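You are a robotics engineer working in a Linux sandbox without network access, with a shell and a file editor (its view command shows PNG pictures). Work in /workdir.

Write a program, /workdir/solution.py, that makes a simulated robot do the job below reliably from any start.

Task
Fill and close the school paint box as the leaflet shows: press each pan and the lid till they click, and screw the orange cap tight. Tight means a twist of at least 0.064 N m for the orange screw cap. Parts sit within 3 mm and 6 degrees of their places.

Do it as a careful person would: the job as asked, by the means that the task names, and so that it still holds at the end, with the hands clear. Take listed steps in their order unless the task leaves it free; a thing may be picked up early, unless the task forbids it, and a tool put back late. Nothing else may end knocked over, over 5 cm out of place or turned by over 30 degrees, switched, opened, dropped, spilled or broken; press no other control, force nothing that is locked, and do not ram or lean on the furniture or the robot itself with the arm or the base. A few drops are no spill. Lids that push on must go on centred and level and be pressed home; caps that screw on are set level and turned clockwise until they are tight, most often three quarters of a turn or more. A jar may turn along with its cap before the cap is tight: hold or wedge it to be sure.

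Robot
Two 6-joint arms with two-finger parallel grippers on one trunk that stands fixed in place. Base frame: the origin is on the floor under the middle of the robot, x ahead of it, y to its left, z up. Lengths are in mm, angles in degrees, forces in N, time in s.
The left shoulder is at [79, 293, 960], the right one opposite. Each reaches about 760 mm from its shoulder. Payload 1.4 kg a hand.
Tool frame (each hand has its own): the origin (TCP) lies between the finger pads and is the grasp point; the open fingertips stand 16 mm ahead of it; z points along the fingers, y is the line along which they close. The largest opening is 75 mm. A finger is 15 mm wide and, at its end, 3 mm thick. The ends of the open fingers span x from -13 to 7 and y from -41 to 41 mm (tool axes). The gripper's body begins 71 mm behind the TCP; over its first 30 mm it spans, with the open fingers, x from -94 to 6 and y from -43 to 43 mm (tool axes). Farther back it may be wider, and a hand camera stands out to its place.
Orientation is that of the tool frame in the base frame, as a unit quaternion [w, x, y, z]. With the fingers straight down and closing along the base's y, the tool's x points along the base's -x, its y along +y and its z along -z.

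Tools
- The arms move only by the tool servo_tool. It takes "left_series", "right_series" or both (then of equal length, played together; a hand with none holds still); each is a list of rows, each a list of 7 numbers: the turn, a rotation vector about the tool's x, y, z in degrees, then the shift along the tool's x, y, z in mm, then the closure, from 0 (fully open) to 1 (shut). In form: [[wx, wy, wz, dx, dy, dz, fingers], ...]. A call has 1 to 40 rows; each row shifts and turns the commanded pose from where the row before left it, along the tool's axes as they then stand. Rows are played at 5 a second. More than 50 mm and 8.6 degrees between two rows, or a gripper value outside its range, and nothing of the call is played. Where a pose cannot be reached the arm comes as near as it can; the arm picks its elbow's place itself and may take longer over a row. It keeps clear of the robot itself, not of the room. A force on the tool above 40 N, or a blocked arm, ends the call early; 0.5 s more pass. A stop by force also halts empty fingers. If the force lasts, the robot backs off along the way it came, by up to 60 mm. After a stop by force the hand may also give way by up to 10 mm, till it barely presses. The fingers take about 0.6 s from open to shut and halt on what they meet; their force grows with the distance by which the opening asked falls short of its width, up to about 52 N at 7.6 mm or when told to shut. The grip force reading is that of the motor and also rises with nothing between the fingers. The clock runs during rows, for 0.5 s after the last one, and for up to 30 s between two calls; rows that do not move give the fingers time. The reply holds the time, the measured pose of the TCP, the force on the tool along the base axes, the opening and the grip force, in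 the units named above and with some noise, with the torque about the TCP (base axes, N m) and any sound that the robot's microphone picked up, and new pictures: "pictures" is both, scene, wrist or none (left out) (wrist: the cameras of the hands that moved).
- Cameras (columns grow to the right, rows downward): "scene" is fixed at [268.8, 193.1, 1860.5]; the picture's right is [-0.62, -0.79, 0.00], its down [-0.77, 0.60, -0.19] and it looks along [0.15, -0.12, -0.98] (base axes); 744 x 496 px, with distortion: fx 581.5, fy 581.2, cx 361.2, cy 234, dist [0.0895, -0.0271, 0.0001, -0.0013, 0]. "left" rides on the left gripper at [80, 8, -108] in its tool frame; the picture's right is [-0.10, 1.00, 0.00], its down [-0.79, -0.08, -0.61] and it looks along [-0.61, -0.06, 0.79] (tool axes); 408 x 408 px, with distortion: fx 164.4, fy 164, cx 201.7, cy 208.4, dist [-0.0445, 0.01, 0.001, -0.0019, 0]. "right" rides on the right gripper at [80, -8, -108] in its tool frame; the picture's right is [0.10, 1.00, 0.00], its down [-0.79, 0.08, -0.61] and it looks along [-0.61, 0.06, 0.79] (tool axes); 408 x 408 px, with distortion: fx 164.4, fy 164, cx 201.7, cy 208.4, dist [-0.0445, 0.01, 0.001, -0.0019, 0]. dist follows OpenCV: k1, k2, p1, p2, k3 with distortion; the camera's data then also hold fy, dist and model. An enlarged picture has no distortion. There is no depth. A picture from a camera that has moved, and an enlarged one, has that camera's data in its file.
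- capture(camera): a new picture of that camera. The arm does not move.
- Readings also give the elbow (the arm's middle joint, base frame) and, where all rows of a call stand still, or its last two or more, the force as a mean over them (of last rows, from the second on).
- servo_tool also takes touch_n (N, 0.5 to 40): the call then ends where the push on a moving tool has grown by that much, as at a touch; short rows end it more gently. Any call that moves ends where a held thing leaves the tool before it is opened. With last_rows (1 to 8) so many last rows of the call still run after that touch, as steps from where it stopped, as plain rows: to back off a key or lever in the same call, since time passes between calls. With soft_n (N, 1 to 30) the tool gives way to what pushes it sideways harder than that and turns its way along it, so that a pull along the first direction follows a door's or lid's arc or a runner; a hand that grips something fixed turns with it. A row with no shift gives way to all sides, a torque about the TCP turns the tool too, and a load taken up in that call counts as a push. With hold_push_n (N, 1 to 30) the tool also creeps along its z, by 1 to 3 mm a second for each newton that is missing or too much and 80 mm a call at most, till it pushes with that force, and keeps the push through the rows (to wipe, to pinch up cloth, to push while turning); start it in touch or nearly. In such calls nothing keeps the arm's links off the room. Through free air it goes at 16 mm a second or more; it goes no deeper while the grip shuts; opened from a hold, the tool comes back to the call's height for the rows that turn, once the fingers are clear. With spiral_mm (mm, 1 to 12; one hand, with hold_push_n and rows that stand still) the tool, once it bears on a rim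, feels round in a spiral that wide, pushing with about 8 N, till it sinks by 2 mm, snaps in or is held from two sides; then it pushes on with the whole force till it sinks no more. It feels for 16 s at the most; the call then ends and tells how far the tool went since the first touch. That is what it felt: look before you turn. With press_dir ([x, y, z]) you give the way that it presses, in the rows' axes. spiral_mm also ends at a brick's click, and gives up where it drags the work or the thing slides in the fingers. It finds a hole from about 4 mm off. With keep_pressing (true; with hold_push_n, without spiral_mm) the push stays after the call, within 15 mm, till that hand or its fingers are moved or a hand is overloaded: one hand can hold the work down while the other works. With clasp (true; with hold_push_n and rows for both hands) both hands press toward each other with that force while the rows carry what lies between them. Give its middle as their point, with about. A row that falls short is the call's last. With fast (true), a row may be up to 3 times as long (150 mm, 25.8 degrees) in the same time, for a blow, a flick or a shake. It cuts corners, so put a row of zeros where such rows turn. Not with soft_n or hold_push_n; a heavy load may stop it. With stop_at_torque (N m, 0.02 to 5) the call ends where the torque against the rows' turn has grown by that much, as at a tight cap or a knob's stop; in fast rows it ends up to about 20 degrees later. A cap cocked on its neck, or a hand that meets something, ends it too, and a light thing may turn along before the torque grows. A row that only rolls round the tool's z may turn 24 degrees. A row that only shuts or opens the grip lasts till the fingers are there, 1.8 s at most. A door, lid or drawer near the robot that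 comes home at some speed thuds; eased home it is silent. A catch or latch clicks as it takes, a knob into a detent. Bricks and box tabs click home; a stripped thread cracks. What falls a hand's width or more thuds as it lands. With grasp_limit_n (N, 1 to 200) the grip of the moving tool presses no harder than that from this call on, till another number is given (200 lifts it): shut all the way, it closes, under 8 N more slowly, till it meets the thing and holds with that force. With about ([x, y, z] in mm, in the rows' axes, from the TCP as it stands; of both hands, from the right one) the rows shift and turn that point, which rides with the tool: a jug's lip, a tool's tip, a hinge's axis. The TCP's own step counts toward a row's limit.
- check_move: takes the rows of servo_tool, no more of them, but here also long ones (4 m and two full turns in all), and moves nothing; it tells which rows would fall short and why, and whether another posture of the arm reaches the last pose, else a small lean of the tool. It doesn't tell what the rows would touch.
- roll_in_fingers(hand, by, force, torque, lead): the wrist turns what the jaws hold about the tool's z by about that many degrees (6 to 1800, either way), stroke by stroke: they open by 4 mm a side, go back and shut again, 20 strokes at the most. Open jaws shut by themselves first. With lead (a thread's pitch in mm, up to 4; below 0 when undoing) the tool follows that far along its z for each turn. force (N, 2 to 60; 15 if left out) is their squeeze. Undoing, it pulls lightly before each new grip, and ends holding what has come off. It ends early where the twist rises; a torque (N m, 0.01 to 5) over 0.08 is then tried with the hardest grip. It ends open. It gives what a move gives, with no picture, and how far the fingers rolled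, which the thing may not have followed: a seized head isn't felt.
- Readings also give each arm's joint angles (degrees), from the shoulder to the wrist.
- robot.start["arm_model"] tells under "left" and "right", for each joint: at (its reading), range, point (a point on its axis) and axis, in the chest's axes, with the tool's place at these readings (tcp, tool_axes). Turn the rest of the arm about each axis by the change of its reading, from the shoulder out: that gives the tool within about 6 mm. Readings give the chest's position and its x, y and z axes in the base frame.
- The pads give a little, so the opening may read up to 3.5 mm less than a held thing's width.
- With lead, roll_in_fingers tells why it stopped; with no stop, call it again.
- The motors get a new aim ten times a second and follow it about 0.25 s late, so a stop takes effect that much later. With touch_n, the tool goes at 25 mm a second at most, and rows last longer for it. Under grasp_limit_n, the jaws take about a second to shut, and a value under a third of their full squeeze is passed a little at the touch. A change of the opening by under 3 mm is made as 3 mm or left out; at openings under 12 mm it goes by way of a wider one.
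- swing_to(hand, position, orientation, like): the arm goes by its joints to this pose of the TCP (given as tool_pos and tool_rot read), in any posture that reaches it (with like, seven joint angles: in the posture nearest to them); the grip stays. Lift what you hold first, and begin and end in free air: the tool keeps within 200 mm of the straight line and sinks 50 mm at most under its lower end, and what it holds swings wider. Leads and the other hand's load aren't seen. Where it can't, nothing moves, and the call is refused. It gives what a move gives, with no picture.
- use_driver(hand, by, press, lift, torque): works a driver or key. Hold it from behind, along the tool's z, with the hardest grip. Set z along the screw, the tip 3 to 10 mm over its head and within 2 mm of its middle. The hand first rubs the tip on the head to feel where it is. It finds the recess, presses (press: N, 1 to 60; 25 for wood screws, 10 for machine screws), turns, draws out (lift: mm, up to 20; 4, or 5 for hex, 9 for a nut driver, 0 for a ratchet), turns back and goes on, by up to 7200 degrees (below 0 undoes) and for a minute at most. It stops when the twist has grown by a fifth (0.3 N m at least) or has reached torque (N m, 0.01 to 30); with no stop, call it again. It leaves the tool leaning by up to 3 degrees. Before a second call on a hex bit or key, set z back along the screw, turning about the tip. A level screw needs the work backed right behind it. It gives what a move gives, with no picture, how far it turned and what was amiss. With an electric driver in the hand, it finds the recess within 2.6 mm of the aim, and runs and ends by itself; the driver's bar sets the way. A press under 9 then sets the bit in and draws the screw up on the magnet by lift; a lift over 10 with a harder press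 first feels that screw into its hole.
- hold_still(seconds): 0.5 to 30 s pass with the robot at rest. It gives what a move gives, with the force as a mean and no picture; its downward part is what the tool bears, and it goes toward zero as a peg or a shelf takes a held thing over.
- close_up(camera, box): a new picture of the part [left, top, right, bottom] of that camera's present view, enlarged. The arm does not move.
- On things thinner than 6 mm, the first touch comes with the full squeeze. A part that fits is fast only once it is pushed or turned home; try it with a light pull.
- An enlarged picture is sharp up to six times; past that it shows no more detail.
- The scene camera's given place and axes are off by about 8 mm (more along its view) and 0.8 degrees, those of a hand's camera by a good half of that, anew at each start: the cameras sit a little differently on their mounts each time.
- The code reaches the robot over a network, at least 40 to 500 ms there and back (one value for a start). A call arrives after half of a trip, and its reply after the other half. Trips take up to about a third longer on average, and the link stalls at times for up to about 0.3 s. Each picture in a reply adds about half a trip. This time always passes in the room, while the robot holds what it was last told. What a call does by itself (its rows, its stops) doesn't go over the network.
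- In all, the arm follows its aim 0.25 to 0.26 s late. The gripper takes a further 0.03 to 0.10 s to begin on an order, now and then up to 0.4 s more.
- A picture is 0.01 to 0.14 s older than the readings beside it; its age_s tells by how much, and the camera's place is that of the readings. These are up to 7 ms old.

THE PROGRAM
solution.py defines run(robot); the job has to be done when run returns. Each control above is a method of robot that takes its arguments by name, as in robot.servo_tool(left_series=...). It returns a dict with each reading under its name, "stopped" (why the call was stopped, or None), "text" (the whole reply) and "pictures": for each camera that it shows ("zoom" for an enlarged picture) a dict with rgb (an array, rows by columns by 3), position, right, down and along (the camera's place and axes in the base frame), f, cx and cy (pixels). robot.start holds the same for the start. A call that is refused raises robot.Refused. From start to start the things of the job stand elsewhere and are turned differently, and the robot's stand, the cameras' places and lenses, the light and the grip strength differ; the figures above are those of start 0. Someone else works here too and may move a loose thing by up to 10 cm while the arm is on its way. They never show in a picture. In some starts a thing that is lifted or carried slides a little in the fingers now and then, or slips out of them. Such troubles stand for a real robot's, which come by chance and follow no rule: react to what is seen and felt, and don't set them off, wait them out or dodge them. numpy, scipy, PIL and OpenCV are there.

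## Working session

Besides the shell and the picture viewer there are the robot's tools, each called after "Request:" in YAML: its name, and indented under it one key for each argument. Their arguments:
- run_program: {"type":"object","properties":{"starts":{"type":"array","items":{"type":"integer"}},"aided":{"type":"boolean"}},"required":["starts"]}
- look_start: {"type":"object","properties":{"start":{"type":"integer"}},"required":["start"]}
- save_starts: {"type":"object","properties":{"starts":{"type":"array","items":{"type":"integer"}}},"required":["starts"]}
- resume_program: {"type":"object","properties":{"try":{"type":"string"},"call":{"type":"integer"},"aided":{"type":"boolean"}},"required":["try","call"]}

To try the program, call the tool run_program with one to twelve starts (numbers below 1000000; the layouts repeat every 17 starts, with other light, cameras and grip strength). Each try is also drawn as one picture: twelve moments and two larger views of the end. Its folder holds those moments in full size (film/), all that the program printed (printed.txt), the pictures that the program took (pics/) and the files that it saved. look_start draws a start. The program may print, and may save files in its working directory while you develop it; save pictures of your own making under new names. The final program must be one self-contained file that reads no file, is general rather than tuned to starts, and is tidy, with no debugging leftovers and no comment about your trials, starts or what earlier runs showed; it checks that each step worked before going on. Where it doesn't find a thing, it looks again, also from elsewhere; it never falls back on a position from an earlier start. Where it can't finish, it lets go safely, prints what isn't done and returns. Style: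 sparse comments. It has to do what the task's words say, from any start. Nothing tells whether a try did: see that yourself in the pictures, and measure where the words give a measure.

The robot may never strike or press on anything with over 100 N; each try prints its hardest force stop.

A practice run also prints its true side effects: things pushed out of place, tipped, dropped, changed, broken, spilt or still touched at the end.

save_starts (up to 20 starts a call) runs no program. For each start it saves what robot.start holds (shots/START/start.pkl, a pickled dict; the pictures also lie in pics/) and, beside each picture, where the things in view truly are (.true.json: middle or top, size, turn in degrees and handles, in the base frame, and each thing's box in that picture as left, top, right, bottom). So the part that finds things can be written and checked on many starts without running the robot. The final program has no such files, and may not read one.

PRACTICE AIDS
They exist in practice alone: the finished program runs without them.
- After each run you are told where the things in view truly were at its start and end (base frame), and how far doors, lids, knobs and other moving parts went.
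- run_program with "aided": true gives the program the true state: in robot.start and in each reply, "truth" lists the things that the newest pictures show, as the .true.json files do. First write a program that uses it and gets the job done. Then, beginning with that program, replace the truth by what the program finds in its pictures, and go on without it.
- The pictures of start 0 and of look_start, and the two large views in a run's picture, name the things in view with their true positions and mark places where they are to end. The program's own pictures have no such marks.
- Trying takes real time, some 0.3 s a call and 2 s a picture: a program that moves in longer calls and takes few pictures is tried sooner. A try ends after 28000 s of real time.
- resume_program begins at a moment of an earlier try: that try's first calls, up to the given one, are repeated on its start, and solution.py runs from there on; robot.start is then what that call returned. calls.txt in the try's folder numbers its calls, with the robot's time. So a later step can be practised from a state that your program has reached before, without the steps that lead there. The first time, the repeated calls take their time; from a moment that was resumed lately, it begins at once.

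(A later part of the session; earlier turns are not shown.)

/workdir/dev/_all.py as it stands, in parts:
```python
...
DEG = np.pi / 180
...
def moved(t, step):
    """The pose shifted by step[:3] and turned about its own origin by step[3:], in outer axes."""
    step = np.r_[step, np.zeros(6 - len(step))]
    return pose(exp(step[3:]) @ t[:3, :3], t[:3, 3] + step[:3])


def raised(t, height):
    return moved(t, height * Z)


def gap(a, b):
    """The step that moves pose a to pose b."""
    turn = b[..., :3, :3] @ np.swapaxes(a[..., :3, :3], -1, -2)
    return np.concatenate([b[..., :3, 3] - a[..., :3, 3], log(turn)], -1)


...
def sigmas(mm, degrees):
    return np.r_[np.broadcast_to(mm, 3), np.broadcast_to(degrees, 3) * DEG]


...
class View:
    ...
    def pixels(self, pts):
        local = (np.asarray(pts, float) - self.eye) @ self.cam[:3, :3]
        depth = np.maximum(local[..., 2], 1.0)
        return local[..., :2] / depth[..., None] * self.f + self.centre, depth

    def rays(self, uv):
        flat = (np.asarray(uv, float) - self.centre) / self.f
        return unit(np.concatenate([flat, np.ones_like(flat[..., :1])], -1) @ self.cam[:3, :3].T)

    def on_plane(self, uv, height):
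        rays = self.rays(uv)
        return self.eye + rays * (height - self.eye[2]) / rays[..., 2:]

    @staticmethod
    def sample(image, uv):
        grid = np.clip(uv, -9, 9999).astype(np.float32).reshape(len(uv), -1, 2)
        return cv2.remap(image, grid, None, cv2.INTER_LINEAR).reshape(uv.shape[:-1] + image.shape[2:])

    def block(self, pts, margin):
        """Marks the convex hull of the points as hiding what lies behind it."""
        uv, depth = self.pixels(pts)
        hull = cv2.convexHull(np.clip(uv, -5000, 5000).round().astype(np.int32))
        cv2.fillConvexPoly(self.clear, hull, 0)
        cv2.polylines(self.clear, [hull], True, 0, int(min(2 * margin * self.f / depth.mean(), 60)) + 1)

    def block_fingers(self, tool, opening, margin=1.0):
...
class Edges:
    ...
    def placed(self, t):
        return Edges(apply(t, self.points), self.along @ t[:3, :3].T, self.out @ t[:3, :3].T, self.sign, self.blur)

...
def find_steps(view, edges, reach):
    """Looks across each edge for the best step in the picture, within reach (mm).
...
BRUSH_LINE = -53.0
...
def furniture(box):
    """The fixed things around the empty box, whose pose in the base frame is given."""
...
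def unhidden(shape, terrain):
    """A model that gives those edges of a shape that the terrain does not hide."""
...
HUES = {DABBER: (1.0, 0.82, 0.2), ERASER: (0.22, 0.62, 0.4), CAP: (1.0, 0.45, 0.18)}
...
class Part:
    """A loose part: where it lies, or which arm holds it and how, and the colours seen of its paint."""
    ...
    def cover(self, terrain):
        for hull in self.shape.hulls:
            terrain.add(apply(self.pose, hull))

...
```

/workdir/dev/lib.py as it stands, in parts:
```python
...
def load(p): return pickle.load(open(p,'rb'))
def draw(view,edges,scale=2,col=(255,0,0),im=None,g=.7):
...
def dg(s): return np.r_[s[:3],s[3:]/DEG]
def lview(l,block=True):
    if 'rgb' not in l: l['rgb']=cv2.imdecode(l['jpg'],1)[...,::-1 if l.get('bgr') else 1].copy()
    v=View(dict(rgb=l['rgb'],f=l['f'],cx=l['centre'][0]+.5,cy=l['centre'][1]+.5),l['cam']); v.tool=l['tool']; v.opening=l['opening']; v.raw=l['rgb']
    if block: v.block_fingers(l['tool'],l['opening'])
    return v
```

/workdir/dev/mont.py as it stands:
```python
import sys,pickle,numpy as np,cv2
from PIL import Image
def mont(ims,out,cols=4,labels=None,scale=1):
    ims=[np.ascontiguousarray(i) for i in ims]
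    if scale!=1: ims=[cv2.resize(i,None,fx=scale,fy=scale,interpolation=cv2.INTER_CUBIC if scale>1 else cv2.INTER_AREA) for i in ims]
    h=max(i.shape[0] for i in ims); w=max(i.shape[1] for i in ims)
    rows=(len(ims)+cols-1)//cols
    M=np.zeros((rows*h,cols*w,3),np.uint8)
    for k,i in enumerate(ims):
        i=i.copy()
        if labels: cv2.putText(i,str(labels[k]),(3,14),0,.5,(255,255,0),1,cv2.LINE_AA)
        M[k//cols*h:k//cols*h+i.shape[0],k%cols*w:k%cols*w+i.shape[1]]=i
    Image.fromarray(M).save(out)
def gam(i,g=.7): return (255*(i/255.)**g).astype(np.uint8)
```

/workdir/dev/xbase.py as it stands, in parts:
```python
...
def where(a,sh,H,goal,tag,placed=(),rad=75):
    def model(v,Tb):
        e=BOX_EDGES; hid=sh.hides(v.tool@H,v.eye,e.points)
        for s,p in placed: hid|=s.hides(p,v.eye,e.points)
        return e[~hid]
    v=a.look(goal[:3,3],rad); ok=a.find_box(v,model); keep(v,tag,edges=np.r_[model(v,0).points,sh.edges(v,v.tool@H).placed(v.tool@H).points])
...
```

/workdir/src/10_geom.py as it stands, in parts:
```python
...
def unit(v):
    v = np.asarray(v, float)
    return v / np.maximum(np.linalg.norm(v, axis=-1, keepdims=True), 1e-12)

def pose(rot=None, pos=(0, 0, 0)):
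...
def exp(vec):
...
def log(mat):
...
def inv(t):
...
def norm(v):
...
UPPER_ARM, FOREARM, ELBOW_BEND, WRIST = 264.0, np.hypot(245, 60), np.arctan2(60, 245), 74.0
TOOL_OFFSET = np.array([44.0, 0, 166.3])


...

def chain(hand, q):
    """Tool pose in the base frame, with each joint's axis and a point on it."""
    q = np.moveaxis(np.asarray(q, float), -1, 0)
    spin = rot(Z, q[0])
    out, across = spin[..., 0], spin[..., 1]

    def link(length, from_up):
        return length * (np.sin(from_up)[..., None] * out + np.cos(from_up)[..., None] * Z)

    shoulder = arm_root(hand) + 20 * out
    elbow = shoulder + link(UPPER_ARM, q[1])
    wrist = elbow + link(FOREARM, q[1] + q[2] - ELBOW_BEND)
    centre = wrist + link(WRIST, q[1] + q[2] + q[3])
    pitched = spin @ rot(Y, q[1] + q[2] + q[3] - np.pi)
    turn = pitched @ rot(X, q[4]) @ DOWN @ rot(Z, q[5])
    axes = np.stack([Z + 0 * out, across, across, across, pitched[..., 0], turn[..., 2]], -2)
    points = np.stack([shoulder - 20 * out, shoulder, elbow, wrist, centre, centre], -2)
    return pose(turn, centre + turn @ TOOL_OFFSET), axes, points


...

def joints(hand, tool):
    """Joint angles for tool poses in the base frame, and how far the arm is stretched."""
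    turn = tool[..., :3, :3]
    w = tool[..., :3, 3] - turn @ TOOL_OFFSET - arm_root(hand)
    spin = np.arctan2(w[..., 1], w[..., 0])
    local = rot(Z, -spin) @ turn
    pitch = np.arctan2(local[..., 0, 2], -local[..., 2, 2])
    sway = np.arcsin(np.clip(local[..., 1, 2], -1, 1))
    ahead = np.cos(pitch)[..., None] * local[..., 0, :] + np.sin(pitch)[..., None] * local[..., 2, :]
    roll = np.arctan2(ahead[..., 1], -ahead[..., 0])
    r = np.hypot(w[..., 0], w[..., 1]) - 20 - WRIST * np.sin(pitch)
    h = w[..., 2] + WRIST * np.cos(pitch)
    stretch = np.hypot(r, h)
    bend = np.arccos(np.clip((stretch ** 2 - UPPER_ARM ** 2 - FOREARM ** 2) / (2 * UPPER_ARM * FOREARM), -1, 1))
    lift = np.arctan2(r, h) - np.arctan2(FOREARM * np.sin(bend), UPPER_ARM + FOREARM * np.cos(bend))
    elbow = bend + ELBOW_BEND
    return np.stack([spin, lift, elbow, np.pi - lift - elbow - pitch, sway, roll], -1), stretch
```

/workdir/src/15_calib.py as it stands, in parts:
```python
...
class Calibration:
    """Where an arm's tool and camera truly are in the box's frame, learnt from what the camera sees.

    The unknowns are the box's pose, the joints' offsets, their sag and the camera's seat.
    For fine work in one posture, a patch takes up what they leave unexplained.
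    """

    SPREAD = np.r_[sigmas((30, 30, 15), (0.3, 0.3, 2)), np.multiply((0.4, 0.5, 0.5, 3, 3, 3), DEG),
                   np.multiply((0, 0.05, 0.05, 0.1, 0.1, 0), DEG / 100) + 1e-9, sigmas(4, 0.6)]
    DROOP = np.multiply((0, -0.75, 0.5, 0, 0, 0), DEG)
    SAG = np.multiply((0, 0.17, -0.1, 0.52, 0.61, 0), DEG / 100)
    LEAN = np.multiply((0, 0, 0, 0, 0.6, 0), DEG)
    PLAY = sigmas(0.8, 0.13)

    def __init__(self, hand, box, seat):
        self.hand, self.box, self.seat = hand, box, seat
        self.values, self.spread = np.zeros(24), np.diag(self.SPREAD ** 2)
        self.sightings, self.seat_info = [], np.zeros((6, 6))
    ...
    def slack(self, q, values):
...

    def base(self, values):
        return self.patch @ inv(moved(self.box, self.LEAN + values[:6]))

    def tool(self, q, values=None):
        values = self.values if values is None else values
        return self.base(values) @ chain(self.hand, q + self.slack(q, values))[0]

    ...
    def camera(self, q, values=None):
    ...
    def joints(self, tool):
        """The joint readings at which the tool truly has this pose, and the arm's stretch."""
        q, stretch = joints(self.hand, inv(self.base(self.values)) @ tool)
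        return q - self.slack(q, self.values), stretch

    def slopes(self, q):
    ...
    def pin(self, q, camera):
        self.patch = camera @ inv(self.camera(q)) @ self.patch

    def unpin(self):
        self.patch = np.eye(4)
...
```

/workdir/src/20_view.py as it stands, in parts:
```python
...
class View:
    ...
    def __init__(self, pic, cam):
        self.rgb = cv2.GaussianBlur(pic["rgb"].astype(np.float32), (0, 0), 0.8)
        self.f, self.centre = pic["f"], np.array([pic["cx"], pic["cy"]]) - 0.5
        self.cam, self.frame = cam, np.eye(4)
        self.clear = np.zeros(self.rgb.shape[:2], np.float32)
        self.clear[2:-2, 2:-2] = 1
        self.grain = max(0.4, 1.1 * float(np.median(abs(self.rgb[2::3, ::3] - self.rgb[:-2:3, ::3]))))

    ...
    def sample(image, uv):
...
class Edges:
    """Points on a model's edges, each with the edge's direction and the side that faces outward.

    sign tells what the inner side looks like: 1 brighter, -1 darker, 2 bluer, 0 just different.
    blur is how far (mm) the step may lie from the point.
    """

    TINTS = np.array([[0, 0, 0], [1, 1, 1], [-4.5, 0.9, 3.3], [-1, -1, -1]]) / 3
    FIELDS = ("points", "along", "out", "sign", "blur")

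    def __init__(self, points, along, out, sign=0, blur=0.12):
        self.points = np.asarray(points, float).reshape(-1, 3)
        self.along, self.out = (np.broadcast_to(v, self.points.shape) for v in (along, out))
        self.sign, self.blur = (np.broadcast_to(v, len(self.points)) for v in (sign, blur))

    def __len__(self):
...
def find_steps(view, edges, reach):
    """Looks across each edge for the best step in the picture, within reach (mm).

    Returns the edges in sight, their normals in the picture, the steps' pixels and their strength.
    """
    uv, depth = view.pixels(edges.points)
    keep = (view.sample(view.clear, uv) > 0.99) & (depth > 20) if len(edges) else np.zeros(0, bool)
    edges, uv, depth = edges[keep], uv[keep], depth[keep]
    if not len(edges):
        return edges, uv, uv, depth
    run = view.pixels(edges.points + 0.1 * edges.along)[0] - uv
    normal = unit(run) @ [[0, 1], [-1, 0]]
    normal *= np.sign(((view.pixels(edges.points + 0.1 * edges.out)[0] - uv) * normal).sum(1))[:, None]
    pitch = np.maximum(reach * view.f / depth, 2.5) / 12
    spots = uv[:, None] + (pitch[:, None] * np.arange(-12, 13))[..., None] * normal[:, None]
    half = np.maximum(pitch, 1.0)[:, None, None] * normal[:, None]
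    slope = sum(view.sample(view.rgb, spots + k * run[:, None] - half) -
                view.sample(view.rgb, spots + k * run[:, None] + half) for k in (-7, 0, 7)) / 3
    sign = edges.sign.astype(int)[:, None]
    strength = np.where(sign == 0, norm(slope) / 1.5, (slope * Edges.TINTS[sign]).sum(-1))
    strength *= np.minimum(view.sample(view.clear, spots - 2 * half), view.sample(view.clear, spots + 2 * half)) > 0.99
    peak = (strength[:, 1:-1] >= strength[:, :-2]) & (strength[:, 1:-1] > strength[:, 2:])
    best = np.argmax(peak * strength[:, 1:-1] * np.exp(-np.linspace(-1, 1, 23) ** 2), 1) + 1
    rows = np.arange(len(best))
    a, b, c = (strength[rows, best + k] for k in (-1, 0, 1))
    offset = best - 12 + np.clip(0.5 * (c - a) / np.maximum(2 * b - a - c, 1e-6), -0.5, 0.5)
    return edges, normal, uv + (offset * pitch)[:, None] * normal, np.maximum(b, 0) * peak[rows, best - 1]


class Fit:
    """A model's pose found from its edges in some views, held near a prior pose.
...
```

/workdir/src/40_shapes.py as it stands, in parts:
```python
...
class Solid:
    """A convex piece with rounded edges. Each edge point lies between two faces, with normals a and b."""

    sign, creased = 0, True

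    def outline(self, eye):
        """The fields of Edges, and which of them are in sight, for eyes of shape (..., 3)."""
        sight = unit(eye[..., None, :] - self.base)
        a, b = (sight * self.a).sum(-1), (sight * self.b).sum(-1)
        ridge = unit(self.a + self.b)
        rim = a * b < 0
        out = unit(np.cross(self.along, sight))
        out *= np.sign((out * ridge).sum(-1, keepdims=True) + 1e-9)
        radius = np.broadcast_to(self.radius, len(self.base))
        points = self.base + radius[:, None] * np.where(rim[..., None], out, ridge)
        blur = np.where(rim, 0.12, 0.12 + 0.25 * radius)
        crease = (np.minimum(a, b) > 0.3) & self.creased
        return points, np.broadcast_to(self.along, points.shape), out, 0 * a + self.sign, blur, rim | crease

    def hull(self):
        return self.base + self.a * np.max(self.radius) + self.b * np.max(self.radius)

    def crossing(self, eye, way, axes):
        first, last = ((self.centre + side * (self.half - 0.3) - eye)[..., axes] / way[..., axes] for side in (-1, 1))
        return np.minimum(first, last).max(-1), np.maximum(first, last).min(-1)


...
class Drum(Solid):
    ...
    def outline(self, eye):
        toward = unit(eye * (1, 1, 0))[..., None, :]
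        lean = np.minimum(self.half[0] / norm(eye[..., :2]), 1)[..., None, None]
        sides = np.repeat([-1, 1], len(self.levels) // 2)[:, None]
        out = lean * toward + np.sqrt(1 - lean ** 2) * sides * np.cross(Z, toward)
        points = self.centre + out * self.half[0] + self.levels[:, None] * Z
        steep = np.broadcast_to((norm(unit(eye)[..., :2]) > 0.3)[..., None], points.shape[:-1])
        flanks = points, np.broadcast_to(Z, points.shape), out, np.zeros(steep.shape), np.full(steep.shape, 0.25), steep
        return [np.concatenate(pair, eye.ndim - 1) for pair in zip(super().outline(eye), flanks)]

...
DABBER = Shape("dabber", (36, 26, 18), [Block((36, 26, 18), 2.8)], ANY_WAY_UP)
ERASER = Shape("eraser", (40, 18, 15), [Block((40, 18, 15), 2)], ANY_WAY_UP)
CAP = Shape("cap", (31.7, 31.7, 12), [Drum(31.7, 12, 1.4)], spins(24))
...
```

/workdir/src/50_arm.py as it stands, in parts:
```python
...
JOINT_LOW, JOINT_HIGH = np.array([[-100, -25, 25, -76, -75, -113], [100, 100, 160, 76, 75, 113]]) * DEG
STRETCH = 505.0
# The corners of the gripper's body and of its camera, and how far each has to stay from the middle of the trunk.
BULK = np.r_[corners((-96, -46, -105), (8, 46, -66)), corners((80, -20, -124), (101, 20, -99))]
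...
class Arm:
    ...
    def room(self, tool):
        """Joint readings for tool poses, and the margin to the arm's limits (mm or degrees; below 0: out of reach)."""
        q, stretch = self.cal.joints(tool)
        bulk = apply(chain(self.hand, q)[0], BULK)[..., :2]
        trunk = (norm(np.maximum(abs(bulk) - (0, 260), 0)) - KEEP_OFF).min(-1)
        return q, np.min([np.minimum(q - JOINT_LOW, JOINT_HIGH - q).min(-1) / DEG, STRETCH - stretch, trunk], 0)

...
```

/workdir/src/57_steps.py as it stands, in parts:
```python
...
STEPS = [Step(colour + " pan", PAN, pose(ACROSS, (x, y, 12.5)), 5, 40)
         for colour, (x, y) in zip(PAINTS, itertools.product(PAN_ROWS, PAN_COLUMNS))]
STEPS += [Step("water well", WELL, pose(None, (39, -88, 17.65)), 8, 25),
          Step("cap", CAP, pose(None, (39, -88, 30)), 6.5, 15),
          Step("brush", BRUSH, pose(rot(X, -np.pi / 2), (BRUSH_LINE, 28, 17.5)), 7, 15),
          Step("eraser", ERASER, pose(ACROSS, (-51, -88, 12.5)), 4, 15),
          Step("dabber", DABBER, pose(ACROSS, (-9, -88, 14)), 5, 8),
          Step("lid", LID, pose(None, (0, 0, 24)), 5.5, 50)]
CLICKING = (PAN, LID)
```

```bash
cd /workdir && python - <<'E'
import re
def sub(f,a,b,n=1):
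    s=open(f).read(); assert s.count(a)>=1,(f,a); open(f,'w').write(s.replace(a,b) if n==0 else s.replace(a,b,n))
f='src/10_geom.py'
sub(f,'''TOOL_OFFSET = np.array([44.0, 0, 166.3])
''','''FULL_STRETCH = UPPER_ARM + FOREARM + 1
TOOL_OFFSET = np.array([44.0, 0, 166.3])
''')
sub(f,'''def chain(hand, q):
    """Tool pose in the base frame, with each joint's axis and a point on it."""
''','''def chain(hand, q, give=0.0):
    """Tool pose in the base frame, with each joint's axis and a point on it.

    Near full stretch the wrist falls short of what the joints say, the more so the greater give is.
    """
''')
sub(f,'''    wrist = elbow + link(FOREARM, q[1] + q[2] - ELBOW_BEND)
''','''    span = elbow + link(FOREARM, q[1] + q[2] - ELBOW_BEND) - shoulder
    wrist = shoulder + span - unit(span) * give ** 2 / 4 / (FULL_STRETCH - norm(span))[..., None]
''')
sub(f,'def joints(hand, tool):','def joints(hand, tool, give=0.0):')
sub(f,'''    stretch = np.hypot(r, h)
''','''    spare = FULL_STRETCH - np.hypot(r, h)
    stretch = FULL_STRETCH - (spare + np.sign(spare) * np.sqrt(np.maximum(spare ** 2 - give ** 2, 0))) / 2
''')
f='src/15_calib.py'
sub(f,'(0, -0.75, 0.5, 0, 0, 0)','(0, -0.45, 0.5, 0, 0, 0)')
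sub(f,'''    def base(self, values):''','''    @staticmethod
    def give(values):
        return 3.5 * abs(values[9]) / DEG

    def base(self, values):''')
sub(f,'q + self.slack(q, values))[0]','q + self.slack(q, values), self.give(values))[0]')
sub(f,'''        """The joint readings at which the tool truly has this pose, and the arm's stretch."""
        q, stretch = joints(self.hand, inv(self.base(self.values)) @ tool)
        return q - self.slack(q, self.values), stretch
''','''        """The joint readings at which the tool truly has this pose, and how much farther the arm may stretch."""
        give = self.give(self.values)
        q, stretch = joints(self.hand, inv(self.base(self.values)) @ tool, give)
        return q - self.slack(q, self.values), FULL_STRETCH - max(12, 0.8 * give) - stretch
''')
sub(f,'''        self.patch = camera @ inv(self.camera(q)) @ self.patch
''','''        patch = camera @ inv(self.camera(q)) @ self.patch
        self.patch = pose(exp(log(patch)), patch[:3, 3])
''')
f='src/50_arm.py'
sub(f,'STRETCH = 505.0\n','')
sub(f,'''        q, stretch = self.cal.joints(tool)
        bulk''','''        q, spare = self.cal.joints(tool)
        bulk''')
sub(f,'STRETCH - stretch, trunk','spare, trunk')
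E
grep -n "robot's body\|reach" runs/025_start{21,22,32}/trace.txt | cut -c1-260 | head -20; grep -n "IN_FRONT" src/*.py | head; cat dev/w7.py | head -40
```

```text
runs/025_start21/trace.txt:338:[1250|285] **   !! left ['follow', 'travel', 'go_and_see'] ["left hand out of reach, approached as far as the arm can: row 8 (row 8: the arm would meet the robot's body; s"]
runs/025_start22/trace.txt:511:[1273|403] **   !! right ['follow', 'travel', 'go_and_see'] ["right hand out of reach, approached as far as the arm can: row 15 (row 15: the arm would meet the robot's body"]
runs/025_start22/trace.txt:512:[1277|403] **   !! right ['follow', 'travel', 'go_and_see'] ["right hand out of reach, approached as far as the arm can: row 3 (row 3: the arm would meet the robot's body; "]
runs/025_start22/trace.txt:513:[1277|403] ** SETBACK dabber out of reach follow travel go_and_see
runs/025_start22/trace.txt:547:[1493|472] **   !! right ['follow', 'travel', 'go_and_see'] ["right hand out of reach, approached as far as the arm can: row 17 (row 17: the arm would meet the robot's body"]
runs/025_start22/trace.txt:548:[1496|472] **   !! right ['follow', 'travel', 'go_and_see'] ["right hand out of reach, approached as far as the arm can: row 3 (row 3: the arm would meet the robot's body; "]
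runs/025_start22/trace.txt:549:[1496|472] ** SETBACK dabber out of reach follow travel go_and_see
runs/025_start32/trace.txt:425:[1354|438] **   !! left ['follow', 'travel', 'go_and_see'] ["left hand out of reach, approached as far as the arm can: row 5 (row 5: the arm would meet the robot's body; s"]
src/60_bench.py:5:IN_FRONT = (500.0, 40.0, 752.0)  # the middle of the table area in which the box is looked for
src/60_bench.py:38:        self.arms = [Arm(robot, hand, pose(None, IN_FRONT)) for hand in HANDS]
src/60_bench.py:39:        self.fixed = furniture(pose(None, IN_FRONT))
src/60_bench.py:120:                    box = pose(None, IN_FRONT + fit.pose[:3, 3] * (1, 1, 0))
from lib import *
from scipy.optimize import least_squares
np.set_printoptions(precision=1,suppress=True,linewidth=220)
D=load('dev/cal3.pkl')
C=Calibration
def lever(h,q):
    tool,axes,points=chain(h,q); w=apply(tool,[[-40.,0,-100]]); return (np.cross(w-points,-Z)*axes).sum(-1),tool,axes
def mA(h,q,p,g): return chain(h,q+C.DROOP+p[:6]+(C.SAG+p[6:12])*lever(h,q)[0])[0]
def task(h,q,p,g):
    lv,tool,axes=lever(h,q); d=C.DROOP+p[:6]+(C.SAG+p[6:12])*lv; J=jacobian(h,q)
    e=(J@d[...,None])[...,0]; w=np.r_[0,0,0,p[3:6]]; e[:,:3]-=g[0]*(J@w)[:,:3]
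    return tool,e,J
def mB(h,q,p,g):
    tool,e,J=task(h,q,p,g); return pose(Rotation.from_rotvec(e[:,3:]).as_matrix()@tool[:,:3,:3],tool[:,:3,3]+e[:,:3])
def mC(h,q,p,g):
    tool,e,J=task(h,q,p,g); s=np.r_[1,1,1,300,300,300.]; J=J*s[:,None]; e=e*s
    d=np.linalg.solve(np.swapaxes(J,1,2)@J+g[1]**2*np.eye(6),np.swapaxes(J,1,2)@e[...,None])[...,0]
    return chain(h,q+d)[0]
SP=np.r_[sigmas((30,30,15),(.3,.3,2)),C.SPREAD[6:18],sigmas(1,.4)]
def fit(d,model,g,sp=SP):
    q=np.array([s[0] for s in d['S']]); cam=np.array([s[1] for s in d['S']]); h=d['hand']
    W=np.array([np.linalg.cholesky(np.linalg.solve(np.eye(6)+s[2]*C.PLAY**2,s[2])+1e-9*np.eye(6)).T for s in d['S']])
    def miss(x):
        p=x*sp; return gap(inv(moved(pose(None,d['box']),C.LEAN+p[:6]))@model(h,q,p[6:18],g)@moved(d['mount'],p[18:24]),cam)
    r=least_squares(lambda x:np.r_[(W@miss(x)[...,None]).ravel(),x],np.zeros(len(sp)),method='lm')
    return 2*r.cost/len(q),r.x*sp,miss(r.x),q
if __name__=='__main__':
  for name,m,g in (('A',mA,0),('B',mB,(1,)),('C1',mC,(1,1)),('C10',mC,(1,10)),('C30',mC,(1,30))):
    R=[fit(d,m,g) for d in D]
    print(name,np.array([r[0] for r in R]),'box rms',np.array([r[1][:3] for r in R]).std(0))
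```

```bash
cd /workdir && cat > dev/a1.py <<'E'
from lib import *
np.set_printoptions(precision=0,suppress=True,linewidth=220)
for run,idx in (('025_start21',(284,285,286,287)),('025_start22',(402,403,404,472,473)),('025_start32',(437,438,439))):
    L=load(f'runs/{run}/log.pkl')
    for i in idx:
        l=L[i]; T=chain(l['hand'],l['q'])[0]; print(run,i,l['tag'],l['hand'],l['q']/DEG,T[:3,3],'z',np.round(T[:3,2],2).tolist(),l.get('spot'))
E
python dev/a1.py; sed -n 334,342p runs/025_start21/trace.txt | cut -c1-200; grep -n "body" runs/025_start22/calls.txt | head -5; tail -5 runs/025_start22/calls.txt | cut -c1-300
```

```text
025_start21 284 two_views<inspect left [-14.  15. 119.  31.  -2.  15.] [381. 226. 847.] z [0.25, -0.11, -0.96] [-78. 241.   5.]
025_start21 285 two_views<inspect left [-27.   8. 134.  49.  10.  31.] [235. 268. 843.] z [-0.1, 0.24, -0.97] [-250.  315.    5.]
025_start21 286 two_views<inspect left [  4. -15. 148.  41.   8. -57.] [231. 300. 846.] z [0.09, 0.15, -0.98] [-250.  315.    5.]
025_start21 287 two_views<inspect left [-10.   4. 139.  41. -12. -71.] [249. 192. 838.] z [-0.1, -0.19, -0.98] [-248.  178.    5.]
025_start22 402 two_views<inspect right [55. 40. 94. 68. -3. -6.] [226. -80. 830.] z [-0.18, -0.34, -0.92] [-241. -255.    5.]
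025_start22 403 two_views<inspect right [ 25.  19. 126.  58.  -3.  -7.] [ 214. -246.  838.] z [-0.33, -0.22, -0.92] None
025_start22 404 two_views<inspect left [-26.  58.  54.  73. -13. -74.] [439.  24. 841.] z [-0.17, -0.16, -0.97] [-16. -86.   6.]
025_start22 472 two_views<inspect right [ 21.  13. 135.  53. -10. -23.] [ 204. -293.  836.] z [-0.27, -0.29, -0.92] None
025_start22 473 two_views<inspect left [-27.  58.  53.  73. -13. -74.] [439.  19. 840.] z [-0.17, -0.17, -0.97] [-16. -86.   6.]
025_start32 437 two_views<inspect left [ -42.   13.  134.   30.  -22. -103.] [206.  35. 834.] z [-0.2, -0.32, -0.93] [-235.   12.    5.]
025_start32 438 two_views<inspect left [ -31.    4.  148.   22.  -21. -107.] [214.  93. 822.] z [-0.12, -0.36, -0.93] [-235.   12.    5.]
025_start32 439 two_views<inspect left [  7.   5. 144.  46. -17. -53.] [209. 233. 836.] z [-0.21, -0.33, -0.92] [-242.  210.    5.]
[1194|273]    box r True 0.9 488 [ 0.7 -0.8 -0.2  0.   0.1 -0.3]
[1217|280]   identify [-108.8 -176.2    5. ] ('pan', 0.99, array([-109.1, -179.8,    8.4]), 1)
[1228|282]   identify [-76.2 321.2   5. ] None
[1240|284]   identify [-77.5 241.2   5. ] None
[1250|285] **   !! left ['follow', 'travel', 'go_and_see'] ["left hand out of reach, approached as far as the arm can: row 8 (row 8: the arm would meet the robot's body; s"]
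[1256|286]   identify [-250.  315.    5.] None
[1264|288]   identify [-247.5  177.5    5. ] None
[1277|290]   identify [-255.  -478.8    5. ] None
[1291|292]   identify [-240.  -308.8    5. ] None
1371 1897.4 s servo_tool
1372 1898.4 s servo_tool
1373 1899.4 s servo_tool
1374 1900.6 s servo_tool
1375 1904.2 s servo_tool
```

```bash
cd /workdir && for d in runs/025_start*; do echo "== $d"; grep -h "SETBACK\|FAILED\|inserted.*False" $d/trace.txt | cut -c1-130 | head -14; done; python - <<'E'
import pickle,cv2
L=pickle.load(open('runs/025_start21/log.pkl','rb'))
print({cv2.imdecode(l['jpg'],1).shape for l in L[::20]})
E
```

```text
== runs/025_start17
[739|176] ** SETBACK cap stopped in row 2 (right hand): the arm was blocked; the comm tighten fit_in carry_out
[1070|271] ** FAILED cap not found: cap
[1608|423] ** FAILED eraser not found: cap
[1632|427] ** SETBACK dabber the part has slipped out take transfer fit_in
[2093|547] ** FAILED dabber not found: cap
== runs/025_start18
[617|153] ** SETBACK water well the fingers missed the part transfer fit_in carry_out
[954|228] ** SETBACK eraser the fingers missed the part transfer fit_in carry_out
[1334|335] ** FAILED eraser not found: eraser
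[1359|339] ** SETBACK dabber the fingers missed the part transfer fit_in carry_out
[1846|463] ** FAILED dabber not found: eraser
== runs/025_start2
[332|105] ** SETBACK white pan stopped in row 13 (left hand): the force on the tool passed  follow slide insert
[378|130] **  inserted white pan False [-146.5 -192.5    6.6    0.6   -1.1  -15. ]
[446|157] ** SETBACK white pan out of reach follow dip feel_in
[702|262] **  inserted yellow pan False [-152.8  -78.1   -3.1   -0.4   -0.   -44.9]
[873|342] **  inserted yellow pan False [-83.8 165.8  -4.2  -0.2   0.    0.4]
[885|345] ** SETBACK yellow pan the part is not where it was take transfer fit_in
[1097|436] **  inserted yellow pan False [-150.3  -76.1   -3.     0.1   -0.1  -45.3]
[1262|515] **  inserted yellow pan False [-162.4  -73.2   -3.1    0.3   -0.1  -44.4]
[1426|594] **  inserted yellow pan False [-167.6  -81.2   -2.9    0.6   -0.1  -45. ]
[1596|674] **  inserted yellow pan False [-168.3  -77.5   -3.     1.2   -0.1  -42.1]
[1762|754] **  inserted yellow pan False [-182.2  -89.    -3.     0.9   -0.3  -42.3]
[1970|839] **  inserted yellow pan False [-125.2 -211.7    0.9   -0.5   -0.8  -64.5]
[1989|842] ** SETBACK yellow pan the part is not where it was take transfer fit_in
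[2050|853] ** FAILED yellow pan the yellow pan does not go in
== runs/025_start21
[1005|218] ** SETBACK eraser the fingers missed the part transfer fit_in carry_out
[1463|333] ** FAILED eraser not found: eraser
[1494|337] ** SETBACK dabber the fingers missed the part transfer fit_in carry_out
[2017|459] ** FAILED dabber not found: eraser
== runs/025_start22
[479|146] ** SETBACK water well the part is not where it was take transfer fit_in
[768|228] ** SETBACK eraser the fingers missed the part transfer fit_in carry_out
[842|260] **  inserted eraser False [ 0.4 -5.1 10.2 -8.8 -4.2 -0.6]
[965|305] ** SETBACK dabber the part is not where it was take transfer fit_in
[1277|403] ** SETBACK dabber out of reach follow travel go_and_see
[1496|472] ** SETBACK dabber out of reach follow travel go_and_see
[1854|579] ** FAILED dabber not found: dabber
== runs/025_start24
[289|77] ** SETBACK white pan the part is not where it was take transfer fit_in
[581|172] ** SETBACK water well the part is not where it was take transfer fit_in
[590|174] ** FAILED cap no hand can take the cap to its place
[722|222] ** SETBACK eraser the fingers missed the part transfer fit_in carry_out
[1092|329] ** FAILED eraser not found: eraser
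[1113|332] ** SETBACK dabber the fingers missed the part transfer fit_in carry_out
[1478|445] ** FAILED dabber not found: eraser
[1619|499] ** SETBACK lid stopped in row 10 (left hand): the arm was blocked; the comm follow dip line_up
[1759|561] ** SETBACK lid out of reach follow dip feel_in
== runs/025_start27
[416|112] ** FAILED orange pan no hand can take the pan to its place
[784|217] ** SETBACK eraser the fingers missed the part transfer fit_in carry_out
[1151|322] ** FAILED eraser not found: eraser
== runs/025_start29
[487|150] **  inserted orange pan False [-159.2 -214.6   -4.1    0.2    0.5   15.1]
[743|214] ** SETBACK cap stopped in row 2 (left hand): the force on the tool passed i follow settle tighten
[1071|317] ** FAILED cap not found: cap
[1246|386] ** SETBACK eraser the fingers missed the part transfer fit_in carry_out
[1628|497] ** FAILED eraser not found: cap, eraser
[1648|501] ** SETBACK dabber the fingers missed the part transfer fit_in carry_out
[2058|623] ** FAILED dabber not found: cap, eraser
[2235|698] ** SETBACK lid out of reach follow slide insert
[2390|768] ** SETBACK lid out of reach follow slide insert
[2532|832] ** SETBACK lid out of reach follow dip feel_in
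== runs/025_start30
[402|139] **  inserted orange pan False [  36.7 -259.3   -5.1    0.2    0.1  -60.1]
[467|158] ** FAILED water well no hand can take the well to its place
[479|160] ** SETBACK cap the part is not where it was take transfer fit_in
[544|182] ** SETBACK cap the part is not in its place insert transfer fit_in
[554|184] ** FAILED cap no hand can take the cap to its place
[666|224] ** SETBACK eraser the fingers missed the part transfer fit_in carry_out
[1022|333] ** FAILED eraser not found: eraser
[1124|362] ** SETBACK lid the part is not where it was take transfer fit_in
[1502|476] ** FAILED lid not found: eraser
== runs/025_start31
[1000|278] **  inserted dabber False [-119.7   47.    -4.4   -3.7    0.3   44.6]
[1031|282] ** SETBACK dabber the fingers missed the part transfer fit_in carry_out
[1098|313] **  inserted dabber False [-121.8 -116.    -4.5   -1.6    1.3   13.5]
[1228|366] **  inserted dabber False [ 2.7  3.2  6.3 -9.2  1.7 -1.7]
[1272|372] ** SETBACK dabber the fingers missed the part transfer fit_in carry_out
[1366|398] ** SETBACK dabber the part has slipped out take transfer fit_in
[1751|505] ** FAILED dabber not found: dabber
[1917|575] ** SETBACK lid stopped in row 17 (left hand): the arm was blocked; the comm follow dip feel_in
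[2054|637] ** SETBACK lid stopped in row 3 (left hand): the force on the tool passed i follow dip feel_in
== runs/025_start32
[654|202] ** SETBACK eraser the fingers missed the part transfer fit_in carry_out
[979|311] ** FAILED eraser not found: eraser
[1056|335] ** SETBACK dabber the fingers missed the part transfer fit_in carry_out
[1388|444] ** FAILED dabber not found: eraser
== runs/025_start37
[515|136] **  inserted yellow pan False [-166.5 -134.3   -4.6   -0.9    0.9  -60. ]
[667|178] ** FAILED water well no hand can take the well to its place
[710|194] ** SETBACK cap the part is not in its place insert transfer fit_in
[1081|299] ** FAILED cap not found: cap
[1557|431] ** FAILED eraser not found: cap
[1582|435] ** SETBACK dabber the fingers missed the part transfer fit_in carry_out
[1991|546] ** FAILED dabber not found: cap
{(408, 408, 3)}
```

```bash
cd /workdir && python - <<'E'
def sub(f,a,b,n=1):
    s=open(f).read(); assert s.count(a)>=1,(f,a); open(f,'w').write(s.replace(a,b) if n==0 else s.replace(a,b,n))
f='src/20_view.py'
sub(f,'''        self.f, self.centre = pic["f"]''','''        vivid = np.clip(2 * (self.rgb[..., :2].max(-1) - self.rgb[..., 2]), 0, np.ptp(self.rgb, axis=-1))
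        self.layers = np.dstack([self.rgb, vivid])
        self.f, self.centre = pic["f"]''')
sub(f,'''1 brighter, -1 darker, 2 bluer, 0 just different.''','''1 brighter, -1 darker, 2 bluer, 3 more vivid, 0 just different.''')
sub(f,'''np.array([[0, 0, 0], [1, 1, 1], [-4.5, 0.9, 3.3], [-1, -1, -1]]) / 3''','''np.array([[0, 0, 0, 0], [1, 1, 1, 0], [-4.5, 0.9, 3.3, 0], [0, 0, 0, 3], [-1, -1, -1, 0]]) / 3''')
sub(f,'''    slope = sum(view.sample(view.rgb, spots + k * run[:, None] - half) -
                view.sample(view.rgb, spots''','''    slope = sum(view.sample(view.layers, spots + k * run[:, None] - half) -
                view.sample(view.layers, spots''')
sub(f,'norm(slope) / 1.5','norm(slope[..., :3]) / 1.5')
f='src/40_shapes.py'
sub(f,'''    sign, creased = 0, True
''','''    sign, creased = 0, True
    rim_sign = None
''')
sub(f,'''        return points, np.broadcast_to(self.along, points.shape), out, 0 * a + self.sign, blur, rim | crease''','''        sign = np.where(rim, self.rim_sign or self.sign, self.sign)
        return points, np.broadcast_to(self.along, points.shape), out, sign, blur, rim | crease''')
sub(f,'out, np.zeros(steep.shape), np.full(steep.shape, 0.25), steep','out, np.full(steep.shape, self.rim_sign or 0), np.full(steep.shape, 0.25), steep')
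f='src/57_steps.py'
sub(f,'(39, -88, 17.65)), 8, 25','(39, -88, 16.5)), 9.2, 25')
sub(f,'(BRUSH_LINE, 28, 17.5)), 7, 15','(BRUSH_LINE, 28, 16.4)), 8, 15')
sub(f,'(-51, -88, 12.5)), 4, 15','(-51, -88, 11.4)), 5, 15')
sub(f,'(-9, -88, 14)), 5, 8','(-9, -88, 13)), 6, 8')
sub(f,'(0, 0, 24)), 5.5, 50','(0, 0, 26.3)), 3.3, 50')
E
cat > dev/a2.py <<'E'
from lib import *
np.set_printoptions(precision=1,suppress=True,linewidth=220)
O=load('dev/inbox.pkl'); G={s.shape.name:s for s in STEPS}
for s in (ERASER,DABBER,CAP): s.pieces[0].rim_sign=3 if sys.argv[2]=='v' else None
def terr(shape):
    t=furniture(pose(None,(500,40,752)))
    for s in STEPS[:3]+STEPS[12:]:
        if s.shape is shape: break
        Part(s.shape,s.goal).cover(t)
    return t
for l in O:
    if l['shape'] in sys.argv[1].split(',') and not l['run'].endswith('start2'):
        s=G[l['shape']]; v=lview(l); g=s.goal
        if s.shape is CAP: g=raised(g,-1.5)
        e=unhidden(s.shape,terr(s.shape))(v,g)
        if sys.argv[2]=='v' and s.shape in HUES: e=e[e.sign==3]
        f=Fit(lambda *_:e,[v],g,sigmas((.7,.7,1.5 if s.shape is CAP else .7),1.2),(2.5,1.5,1,.7))
        wrong=[]
        for ax,h in ((X,s.shape.half.max()),(-X,s.shape.half.max()),(Y,np.sort(s.shape.half)[1]),(-Y,np.sort(s.shape.half)[1])):
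            g2=moved(g,(0,0,-s.depth/2,*(ax*s.depth/2/h)))
            e2=unhidden(s.shape,terr(s.shape))(v,g); e2=e2[e2.sign==3] if sys.argv[2]=='v' and s.shape in HUES else e2
            f2=Fit(lambda *_:e2,[v],g2,sigmas(.7,1.2),(2.5,1.5,1,.7)); wrong.append(f'{f2.share:.2f}/{norm(gap(g2,f2.pose)/sigmas(1,2)):.1f}')
        print(l['run'][5:],l['i'],l['shape'],f'{f.share:.2f}/{norm(gap(g,f.pose)/sigmas(1,2)):.1f}',f.count,dg(gap(g,f.pose)),'|',*wrong,'| t',l['t'] and l['t']['tilt'],'el',round(np.arccos(unit(v.eye-g[:3,3])[2])/DEG))
E
python dev/a2.py eraser,dabber,cap v
```

```text
17 159 cap 0.95/2.3 50 [ 0.  -0.8  2.1  0.5  0.8 -0. ] | 0.13/0.2 0.06/0.4 0.11/0.5 0.14/0.3 | t None el 61
17 161 cap 0.94/2.2 50 [ 0.2  0.3  2.1 -1.2  0.3 -0. ] | 0.16/0.1 0.18/0.8 0.11/0.2 0.11/0.3 | t None el 75
17 307 eraser 0.93/1.1 32 [ 0.8  0.1  0.8  0.  -0.1 -0.1] | 0.17/0.8 0.25/1.1 0.31/0.4 0.30/0.3 | t 0 el 48
18 172 cap 0.94/2.0 50 [ 0.2 -0.6  1.8  0.   0.8 -0. ] | 0.15/0.4 0.07/0.1 0.13/0.1 0.12/0.2 | t None el 62
18 174 cap 0.94/1.8 50 [ 0.2 -0.2  1.8 -0.3  0.4 -0. ] | 0.15/0.1 0.11/0.3 0.29/1.9 0.14/0.2 | t None el 60
18 192 cap 0.98/1.0 50 [ 0.2  0.1 -0.9 -0.5  0.9  0. ] | 0.34/0.7 0.36/0.9 0.30/0.7 0.38/0.3 | t None el 61
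18 223 eraser 0.95/0.7 42 [ 0.5  0.2  0.1  0.   0.1 -0.7] | 0.78/1.9 0.80/0.9 0.40/0.6 0.42/1.3 | t 0 el 26
21 162 cap 0.97/1.5 50 [ 0.   0.   1.5 -0.   0.  -0. ] | 0.26/0.4 0.30/1.1 0.43/1.5 0.40/2.3 | t None el 41
21 164 cap 0.98/1.9 50 [-0.5  0.4  1.7 -0.4  0.   0. ] | 0.25/0.3 0.38/2.0 0.13/0.2 0.20/0.1 | t None el 47
21 176 cap 0.99/1.0 50 [-0.3  0.3 -0.7 -0.8 -0.1  0. ] | 0.50/0.8 0.45/0.8 0.45/1.3 0.41/1.3 | t None el 47
21 214 eraser 0.97/1.0 26 [-0.5 -0.4  0.7 -0.2 -0.1  0.8] | 0.70/1.2 0.76/1.8 0.07/0.4 0.54/0.6 | t 0 el 46
22 166 cap 0.94/1.8 50 [-0.4 -0.5  1.7  0.1  0.   0. ] | 0.37/2.0 0.52/2.6 0.49/2.7 0.37/2.0 | t None el 30
22 168 cap 0.96/2.3 50 [ 0.7 -0.2  2.2 -0.1  0.4 -0. ] | 0.18/0.1 0.10/0.2 0.17/0.3 0.18/0.4 | t None el 48
22 186 cap 0.95/1.0 50 [-0.1  0.4 -0.8 -0.2  0.5  0. ] | 0.40/1.0 0.37/1.1 0.41/0.6 0.42/0.8 | t None el 49
22 224 eraser 0.90/0.3 42 [ 0.1  0.2  0.1  0.   0.  -0.4] | 0.74/1.7 0.78/0.7 0.36/0.9 0.39/0.9 | t 0 el 27
22 280 eraser 0.95/0.4 42 [-0.1 -0.3  0.1 -0.1  0.1 -0.2] | 0.78/0.7 0.77/1.9 0.41/1.1 0.47/0.6 | t 0 el 29
22 299 dabber 0.96/0.4 40 [-0.3 -0.   0.3 -0.1 -0.1 -0.2] | 0.51/0.3 0.72/1.5 0.37/1.0 0.39/0.5 | t 0 el 30
24 217 eraser 0.91/1.1 32 [ 0.9 -0.2  0.6  0.2 -0.1  0. ] | 0.24/0.5 0.29/1.1 0.32/0.2 0.31/0.2 | t 0 el 43
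27 148 cap 0.91/1.5 50 [ 0.1  0.2  1.5  0.  -0.1  0. ] | 0.24/1.3 0.30/2.5 0.33/1.7 0.33/2.2 | t None el 47
27 150 cap 0.94/2.0 50 [-0.   0.7  1.8 -0.2  0.6  0. ] | 0.07/0.2 0.15/0.3 0.25/1.9 0.15/0.2 | t None el 59
27 166 cap 0.94/1.3 50 [-0.2  0.7 -1.  -0.4  0.8  0. ] | 0.34/0.6 0.35/0.8 0.31/0.8 0.35/0.5 | t None el 60
27 213 eraser 0.87/1.0 42 [ 0.4 -0.7  0.6 -0.2  0.   0.4] | 0.55/0.4 0.68/1.7 0.31/0.7 0.34/0.8 | t 0 el 29
27 340 dabber 0.96/1.0 40 [-0.9  0.1  0.4 -0.  -0.1 -0.1] | 0.46/0.8 0.68/1.7 0.32/1.5 0.39/1.1 | t 0 el 44
29 201 cap 0.95/1.9 50 [0.4 0.2 1.8 0.4 0.6 0. ] | 0.13/1.1 0.13/0.2 0.25/2.0 0.17/0.3 | t None el 61
29 203 cap 0.96/2.3 50 [ 0.3  0.8  2.  -0.2  1.4  0. ] | 0.07/0.3 0.10/0.3 0.20/0.3 0.13/0.5 | t None el 73
29 363 eraser 0.95/1.0 32 [ 0.4 -0.3  0.8  0.1 -0.1 -0.2] | 0.24/0.6 0.30/1.1 0.29/0.3 0.35/0.3 | t 0 el 49
29 381 eraser 0.70/0.9 32 [ 0.2 -0.8  0.4  0.1 -0.  -0.1] | 0.20/0.7 0.24/0.7 0.17/0.4 0.59/2.3 | t 15 el 42
30 182 cap 0.03/0.2 50 [-0.1  0.1 -0.1  0.  -0.   0. ] | 0.03/0.2 0.03/0.2 0.04/0.3 0.03/0.1 | t None el 55
30 219 eraser 0.93/0.9 32 [ 0.6 -0.2  0.6  0.1 -0.1 -0.1] | 0.27/1.1 0.17/1.1 0.24/0.5 0.29/0.3 | t 0 el 49
30 357 dabber 0.97/1.1 40 [ 0.9 -0.5  0.5  0.   0.1 -0.1] | 0.53/0.8 0.50/1.2 0.35/0.7 0.37/1.6 | t 0 el 23
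31 184 cap 0.95/2.1 50 [ 0.4 -0.   2.  -0.3  0.5 -0. ] | 0.15/0.1 0.14/0.2 0.15/0.2 0.18/0.4 | t None el 55
31 186 cap 0.96/2.2 50 [ 0.2  0.3  2.1 -1.1  0.2 -0. ] | 0.13/0.1 0.11/0.2 0.10/0.2 0.11/0.3 | t None el 67
31 208 cap 0.96/1.1 50 [-0.6  0.4 -0.6 -1.4  0.2  0. ] | 0.38/0.6 0.29/0.6 0.30/0.8 0.29/0.8 | t None el 70
31 241 eraser 0.94/1.4 32 [ 0.5 -1.1  0.7  0.1 -0.1  0. ] | 0.23/0.7 0.25/1.3 0.21/0.8 0.25/0.8 | t 0 el 53
31 336 dabber 0.98/1.2 28 [ 0.7 -0.7  0.5  0.   0.1 -0.5] | 0.31/1.1 0.45/1.5 0.52/0.8 0.11/1.0 | t 0 el 18
31 393 dabber 0.98/0.4 28 [-0.   0.4  0.  -0.1 -0.  -0.2] | 0.62/1.2 0.79/1.2 0.60/0.4 0.56/1.8 | t 0 el 18
32 156 cap 0.96/0.8 50 [-0.1 -0.   0.8  0.  -0.1 -0. ] | 0.50/1.0 0.64/1.6 0.45/1.4 0.49/1.6 | t None el 28
32 158 cap 0.96/1.6 50 [-0.5  0.9  1.3 -0.3 -0.3  0. ] | 0.45/2.7 0.37/2.2 0.17/0.3 0.25/2.0 | t None el 35
32 170 cap 0.96/1.6 50 [-0.4  0.3 -1.5 -0.5 -0.3 -0. ] | 0.61/0.9 0.55/0.8 0.55/1.1 0.51/1.0 | t None el 34
32 198 eraser 0.95/0.8 32 [ 0.2 -0.7  0.1  0.4  0.  -0.6] | 0.33/0.9 0.26/0.8 0.27/0.6 0.80/2.2 | t 0 el 41
32 330 dabber 0.98/0.3 36 [ 0.3  0.  -0.1  0.1 -0.1 -0.1] | 0.33/0.7 0.34/0.8 0.46/0.5 0.85/1.9 | t 0 el 47
37 194 cap 0.00/0.4 50 [-0.1  0.2 -0.3 -0.  -0.  -0. ] | 0.03/0.1 0.04/0.4 0.04/0.2 0.08/1.7 | t None el 54
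```

```bash
cd /workdir && python dev/a2.py well,brush,lid,pan v
```

```text
17 144 well 0.65/1.2 109 [ 0.  -0.7  0.8 -0.1  1.1 -0.1] | 0.25/0.5 0.20/0.4 0.24/0.7 0.26/0.3 | t 0 el 69
17 289 brush 0.80/0.2 131 [-0.  -0.   0.2 -0.3  0.   0.1] | 0.69/0.1 0.71/0.3 0.60/0.7 0.62/1.1 | t 15 el 33
18 148 well 0.72/1.1 109 [ 0.3  0.4  0.9 -0.1  0.   0.2] | 0.29/0.5 0.31/0.1 0.48/0.8 0.41/0.7 | t 0 el 46
18 207 brush 0.75/0.2 131 [-0.1 -0.1  0.1 -0.3  0.  -0. ] | 0.62/0.1 0.69/0.4 0.66/0.7 0.57/0.7 | t 15 el 24
21 144 well 0.84/0.7 97 [-0.2  0.2  0.6 -0.1  0.2 -0. ] | 0.39/0.9 0.44/1.1 0.49/1.3 0.45/1.1 | t 0 el 3
21 195 brush 0.77/0.5 131 [ 0.  -0.4  0.2  0.3  0.   0.4] | 0.70/0.3 0.64/0.4 0.67/0.6 0.55/0.6 | t 15 el 31
22 143 well 0.40/0.8 113 [-0.6  0.3 -0.2 -0.2 -0.4  0. ] | 0.40/1.4 0.29/0.7 0.26/0.4 0.35/0.5 | t 0 el 36
22 205 brush 0.82/0.8 131 [ 0.6 -0.4  0.2 -0.4 -0.  -0.2] | 0.73/0.5 0.73/0.5 0.46/0.7 0.42/0.6 | t 15 el 23
24 169 well 0.59/1.0 108 [ 0.4 -0.3  0.9 -0.1  0.3  0.3] | 0.23/0.4 0.23/0.3 0.40/1.3 0.33/0.7 | t 0 el 52
24 191 brush 0.71/0.7 131 [ 0.7  0.  -0.  -0.1 -0.   0.5] | 0.61/0.3 0.65/0.4 0.49/0.7 0.48/0.8 | t 15 el 30
27 130 well 0.66/1.3 93 [ 0.6  0.8  0.7  0.5  0.3 -0.2] | 0.27/0.7 0.38/0.6 0.37/0.5 0.32/0.2 | t 0 el 9
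27 181 brush 0.71/0.5 131 [ 0.5 -0.2  0.1 -0.1 -0.   0.1] | 0.63/0.2 0.66/0.5 0.47/0.7 0.45/0.8 | t 15 el 22
27 193 brush 0.68/0.2 131 [-0.1 -0.1  0.1 -0.1  0.   0.2] | 0.60/0.1 0.63/0.4 0.53/0.6 0.51/0.6 | t 15 el 26
29 187 well 0.66/1.0 61 [-0.3 -0.4  0.6 -0.6 -1.3 -0.1] | 0.33/1.0 0.29/0.6 0.37/0.4 0.27/0.2 | t 0 el 75
29 335 brush 0.71/0.3 131 [-0.2 -0.   0.2  0.3  0.  -0.1] | 0.71/0.3 0.67/0.3 0.41/0.6 0.44/0.6 | t 15 el 25
29 348 brush 0.83/0.5 131 [ 0.  -0.3  0.2  0.1  0.   0.7] | 0.76/0.5 0.74/0.5 0.63/0.8 0.58/0.8 | t 15 el 37
30 203 brush 0.74/0.4 131 [-0.3 -0.   0.2 -0.4  0.   0.1] | 0.63/0.3 0.61/0.5 0.50/0.4 0.56/0.8 | t 15 el 44
31 165 well 0.68/0.9 61 [-0.4  0.   0.4  0.5 -1.3 -0.1] | 0.31/1.3 0.35/1.5 0.34/0.4 0.26/0.8 | t 0 el 77
31 226 brush 0.83/0.4 131 [ 0.2 -0.   0.1 -0.2  0.   0.5] | 0.72/0.2 0.75/0.4 0.69/1.0 0.64/1.0 | t 15 el 37
32 142 well 0.68/0.8 112 [ 0.6 -0.1  0.5  0.1 -0.1  0.1] | 0.34/0.3 0.35/1.0 0.29/0.7 0.28/1.0 | t 0 el 32
32 184 brush 0.78/0.5 126 [-0.1 -0.5  0.1  0.2  0.  -0.1] | 0.68/0.4 0.70/0.2 0.55/0.3 0.51/0.7 | t 15 el 25
37 317 brush 0.78/0.6 131 [ 0.5 -0.1  0.  -0.1 -0.  -0.3] | 0.78/0.7 0.70/0.6 0.62/0.7 0.60/0.8 | t 15 el 20
```

```bash
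cd /workdir && cat > dev/a3.py <<'E'
from lib import *
O=load('dev/inbox.pkl'); G={s.shape.name:s for s in STEPS}
def terr(shape):
    t=furniture(pose(None,(500,40,752)))
    for s in STEPS[:3]+STEPS[12:]:
        if s.shape is shape: break
        Part(s.shape,s.goal).cover(t)
    return t
ims=[];lab=[]
for l in O:
    if l['shape'] in sys.argv[1].split(',') and not l['run'].endswith('start2'):
        s=G[l['shape']]; v=lview(l); g=s.goal
        e=unhidden(s.shape,terr(s.shape))(v,g)
        f=Fit(lambda *_:e,[v],g,sigmas(.7,1.2),(2.5,1.5,1,.7))
        ee,n,t,st=find_steps(v,e.placed(f.pose),.7); uv,d=v.pixels(ee.points); miss=norm(t-uv)*d/v.f
        ok=(st>3.5*v.grain)&(miss<2*np.hypot(ee.blur,.5*d/v.f))
        im=draw(v,ee[ok],1,(0,255,0)); im=draw(v,ee[~ok],1,(255,0,0),im); ims.append(im); lab.append(f"{l['run'][5:]} {l['i']} {f.share:.2f}")
mont(ims[:int(sys.argv[2])],'pics/a.png',4,lab)
E
python dev/a3.py well 8
```

```text
(no output)
```

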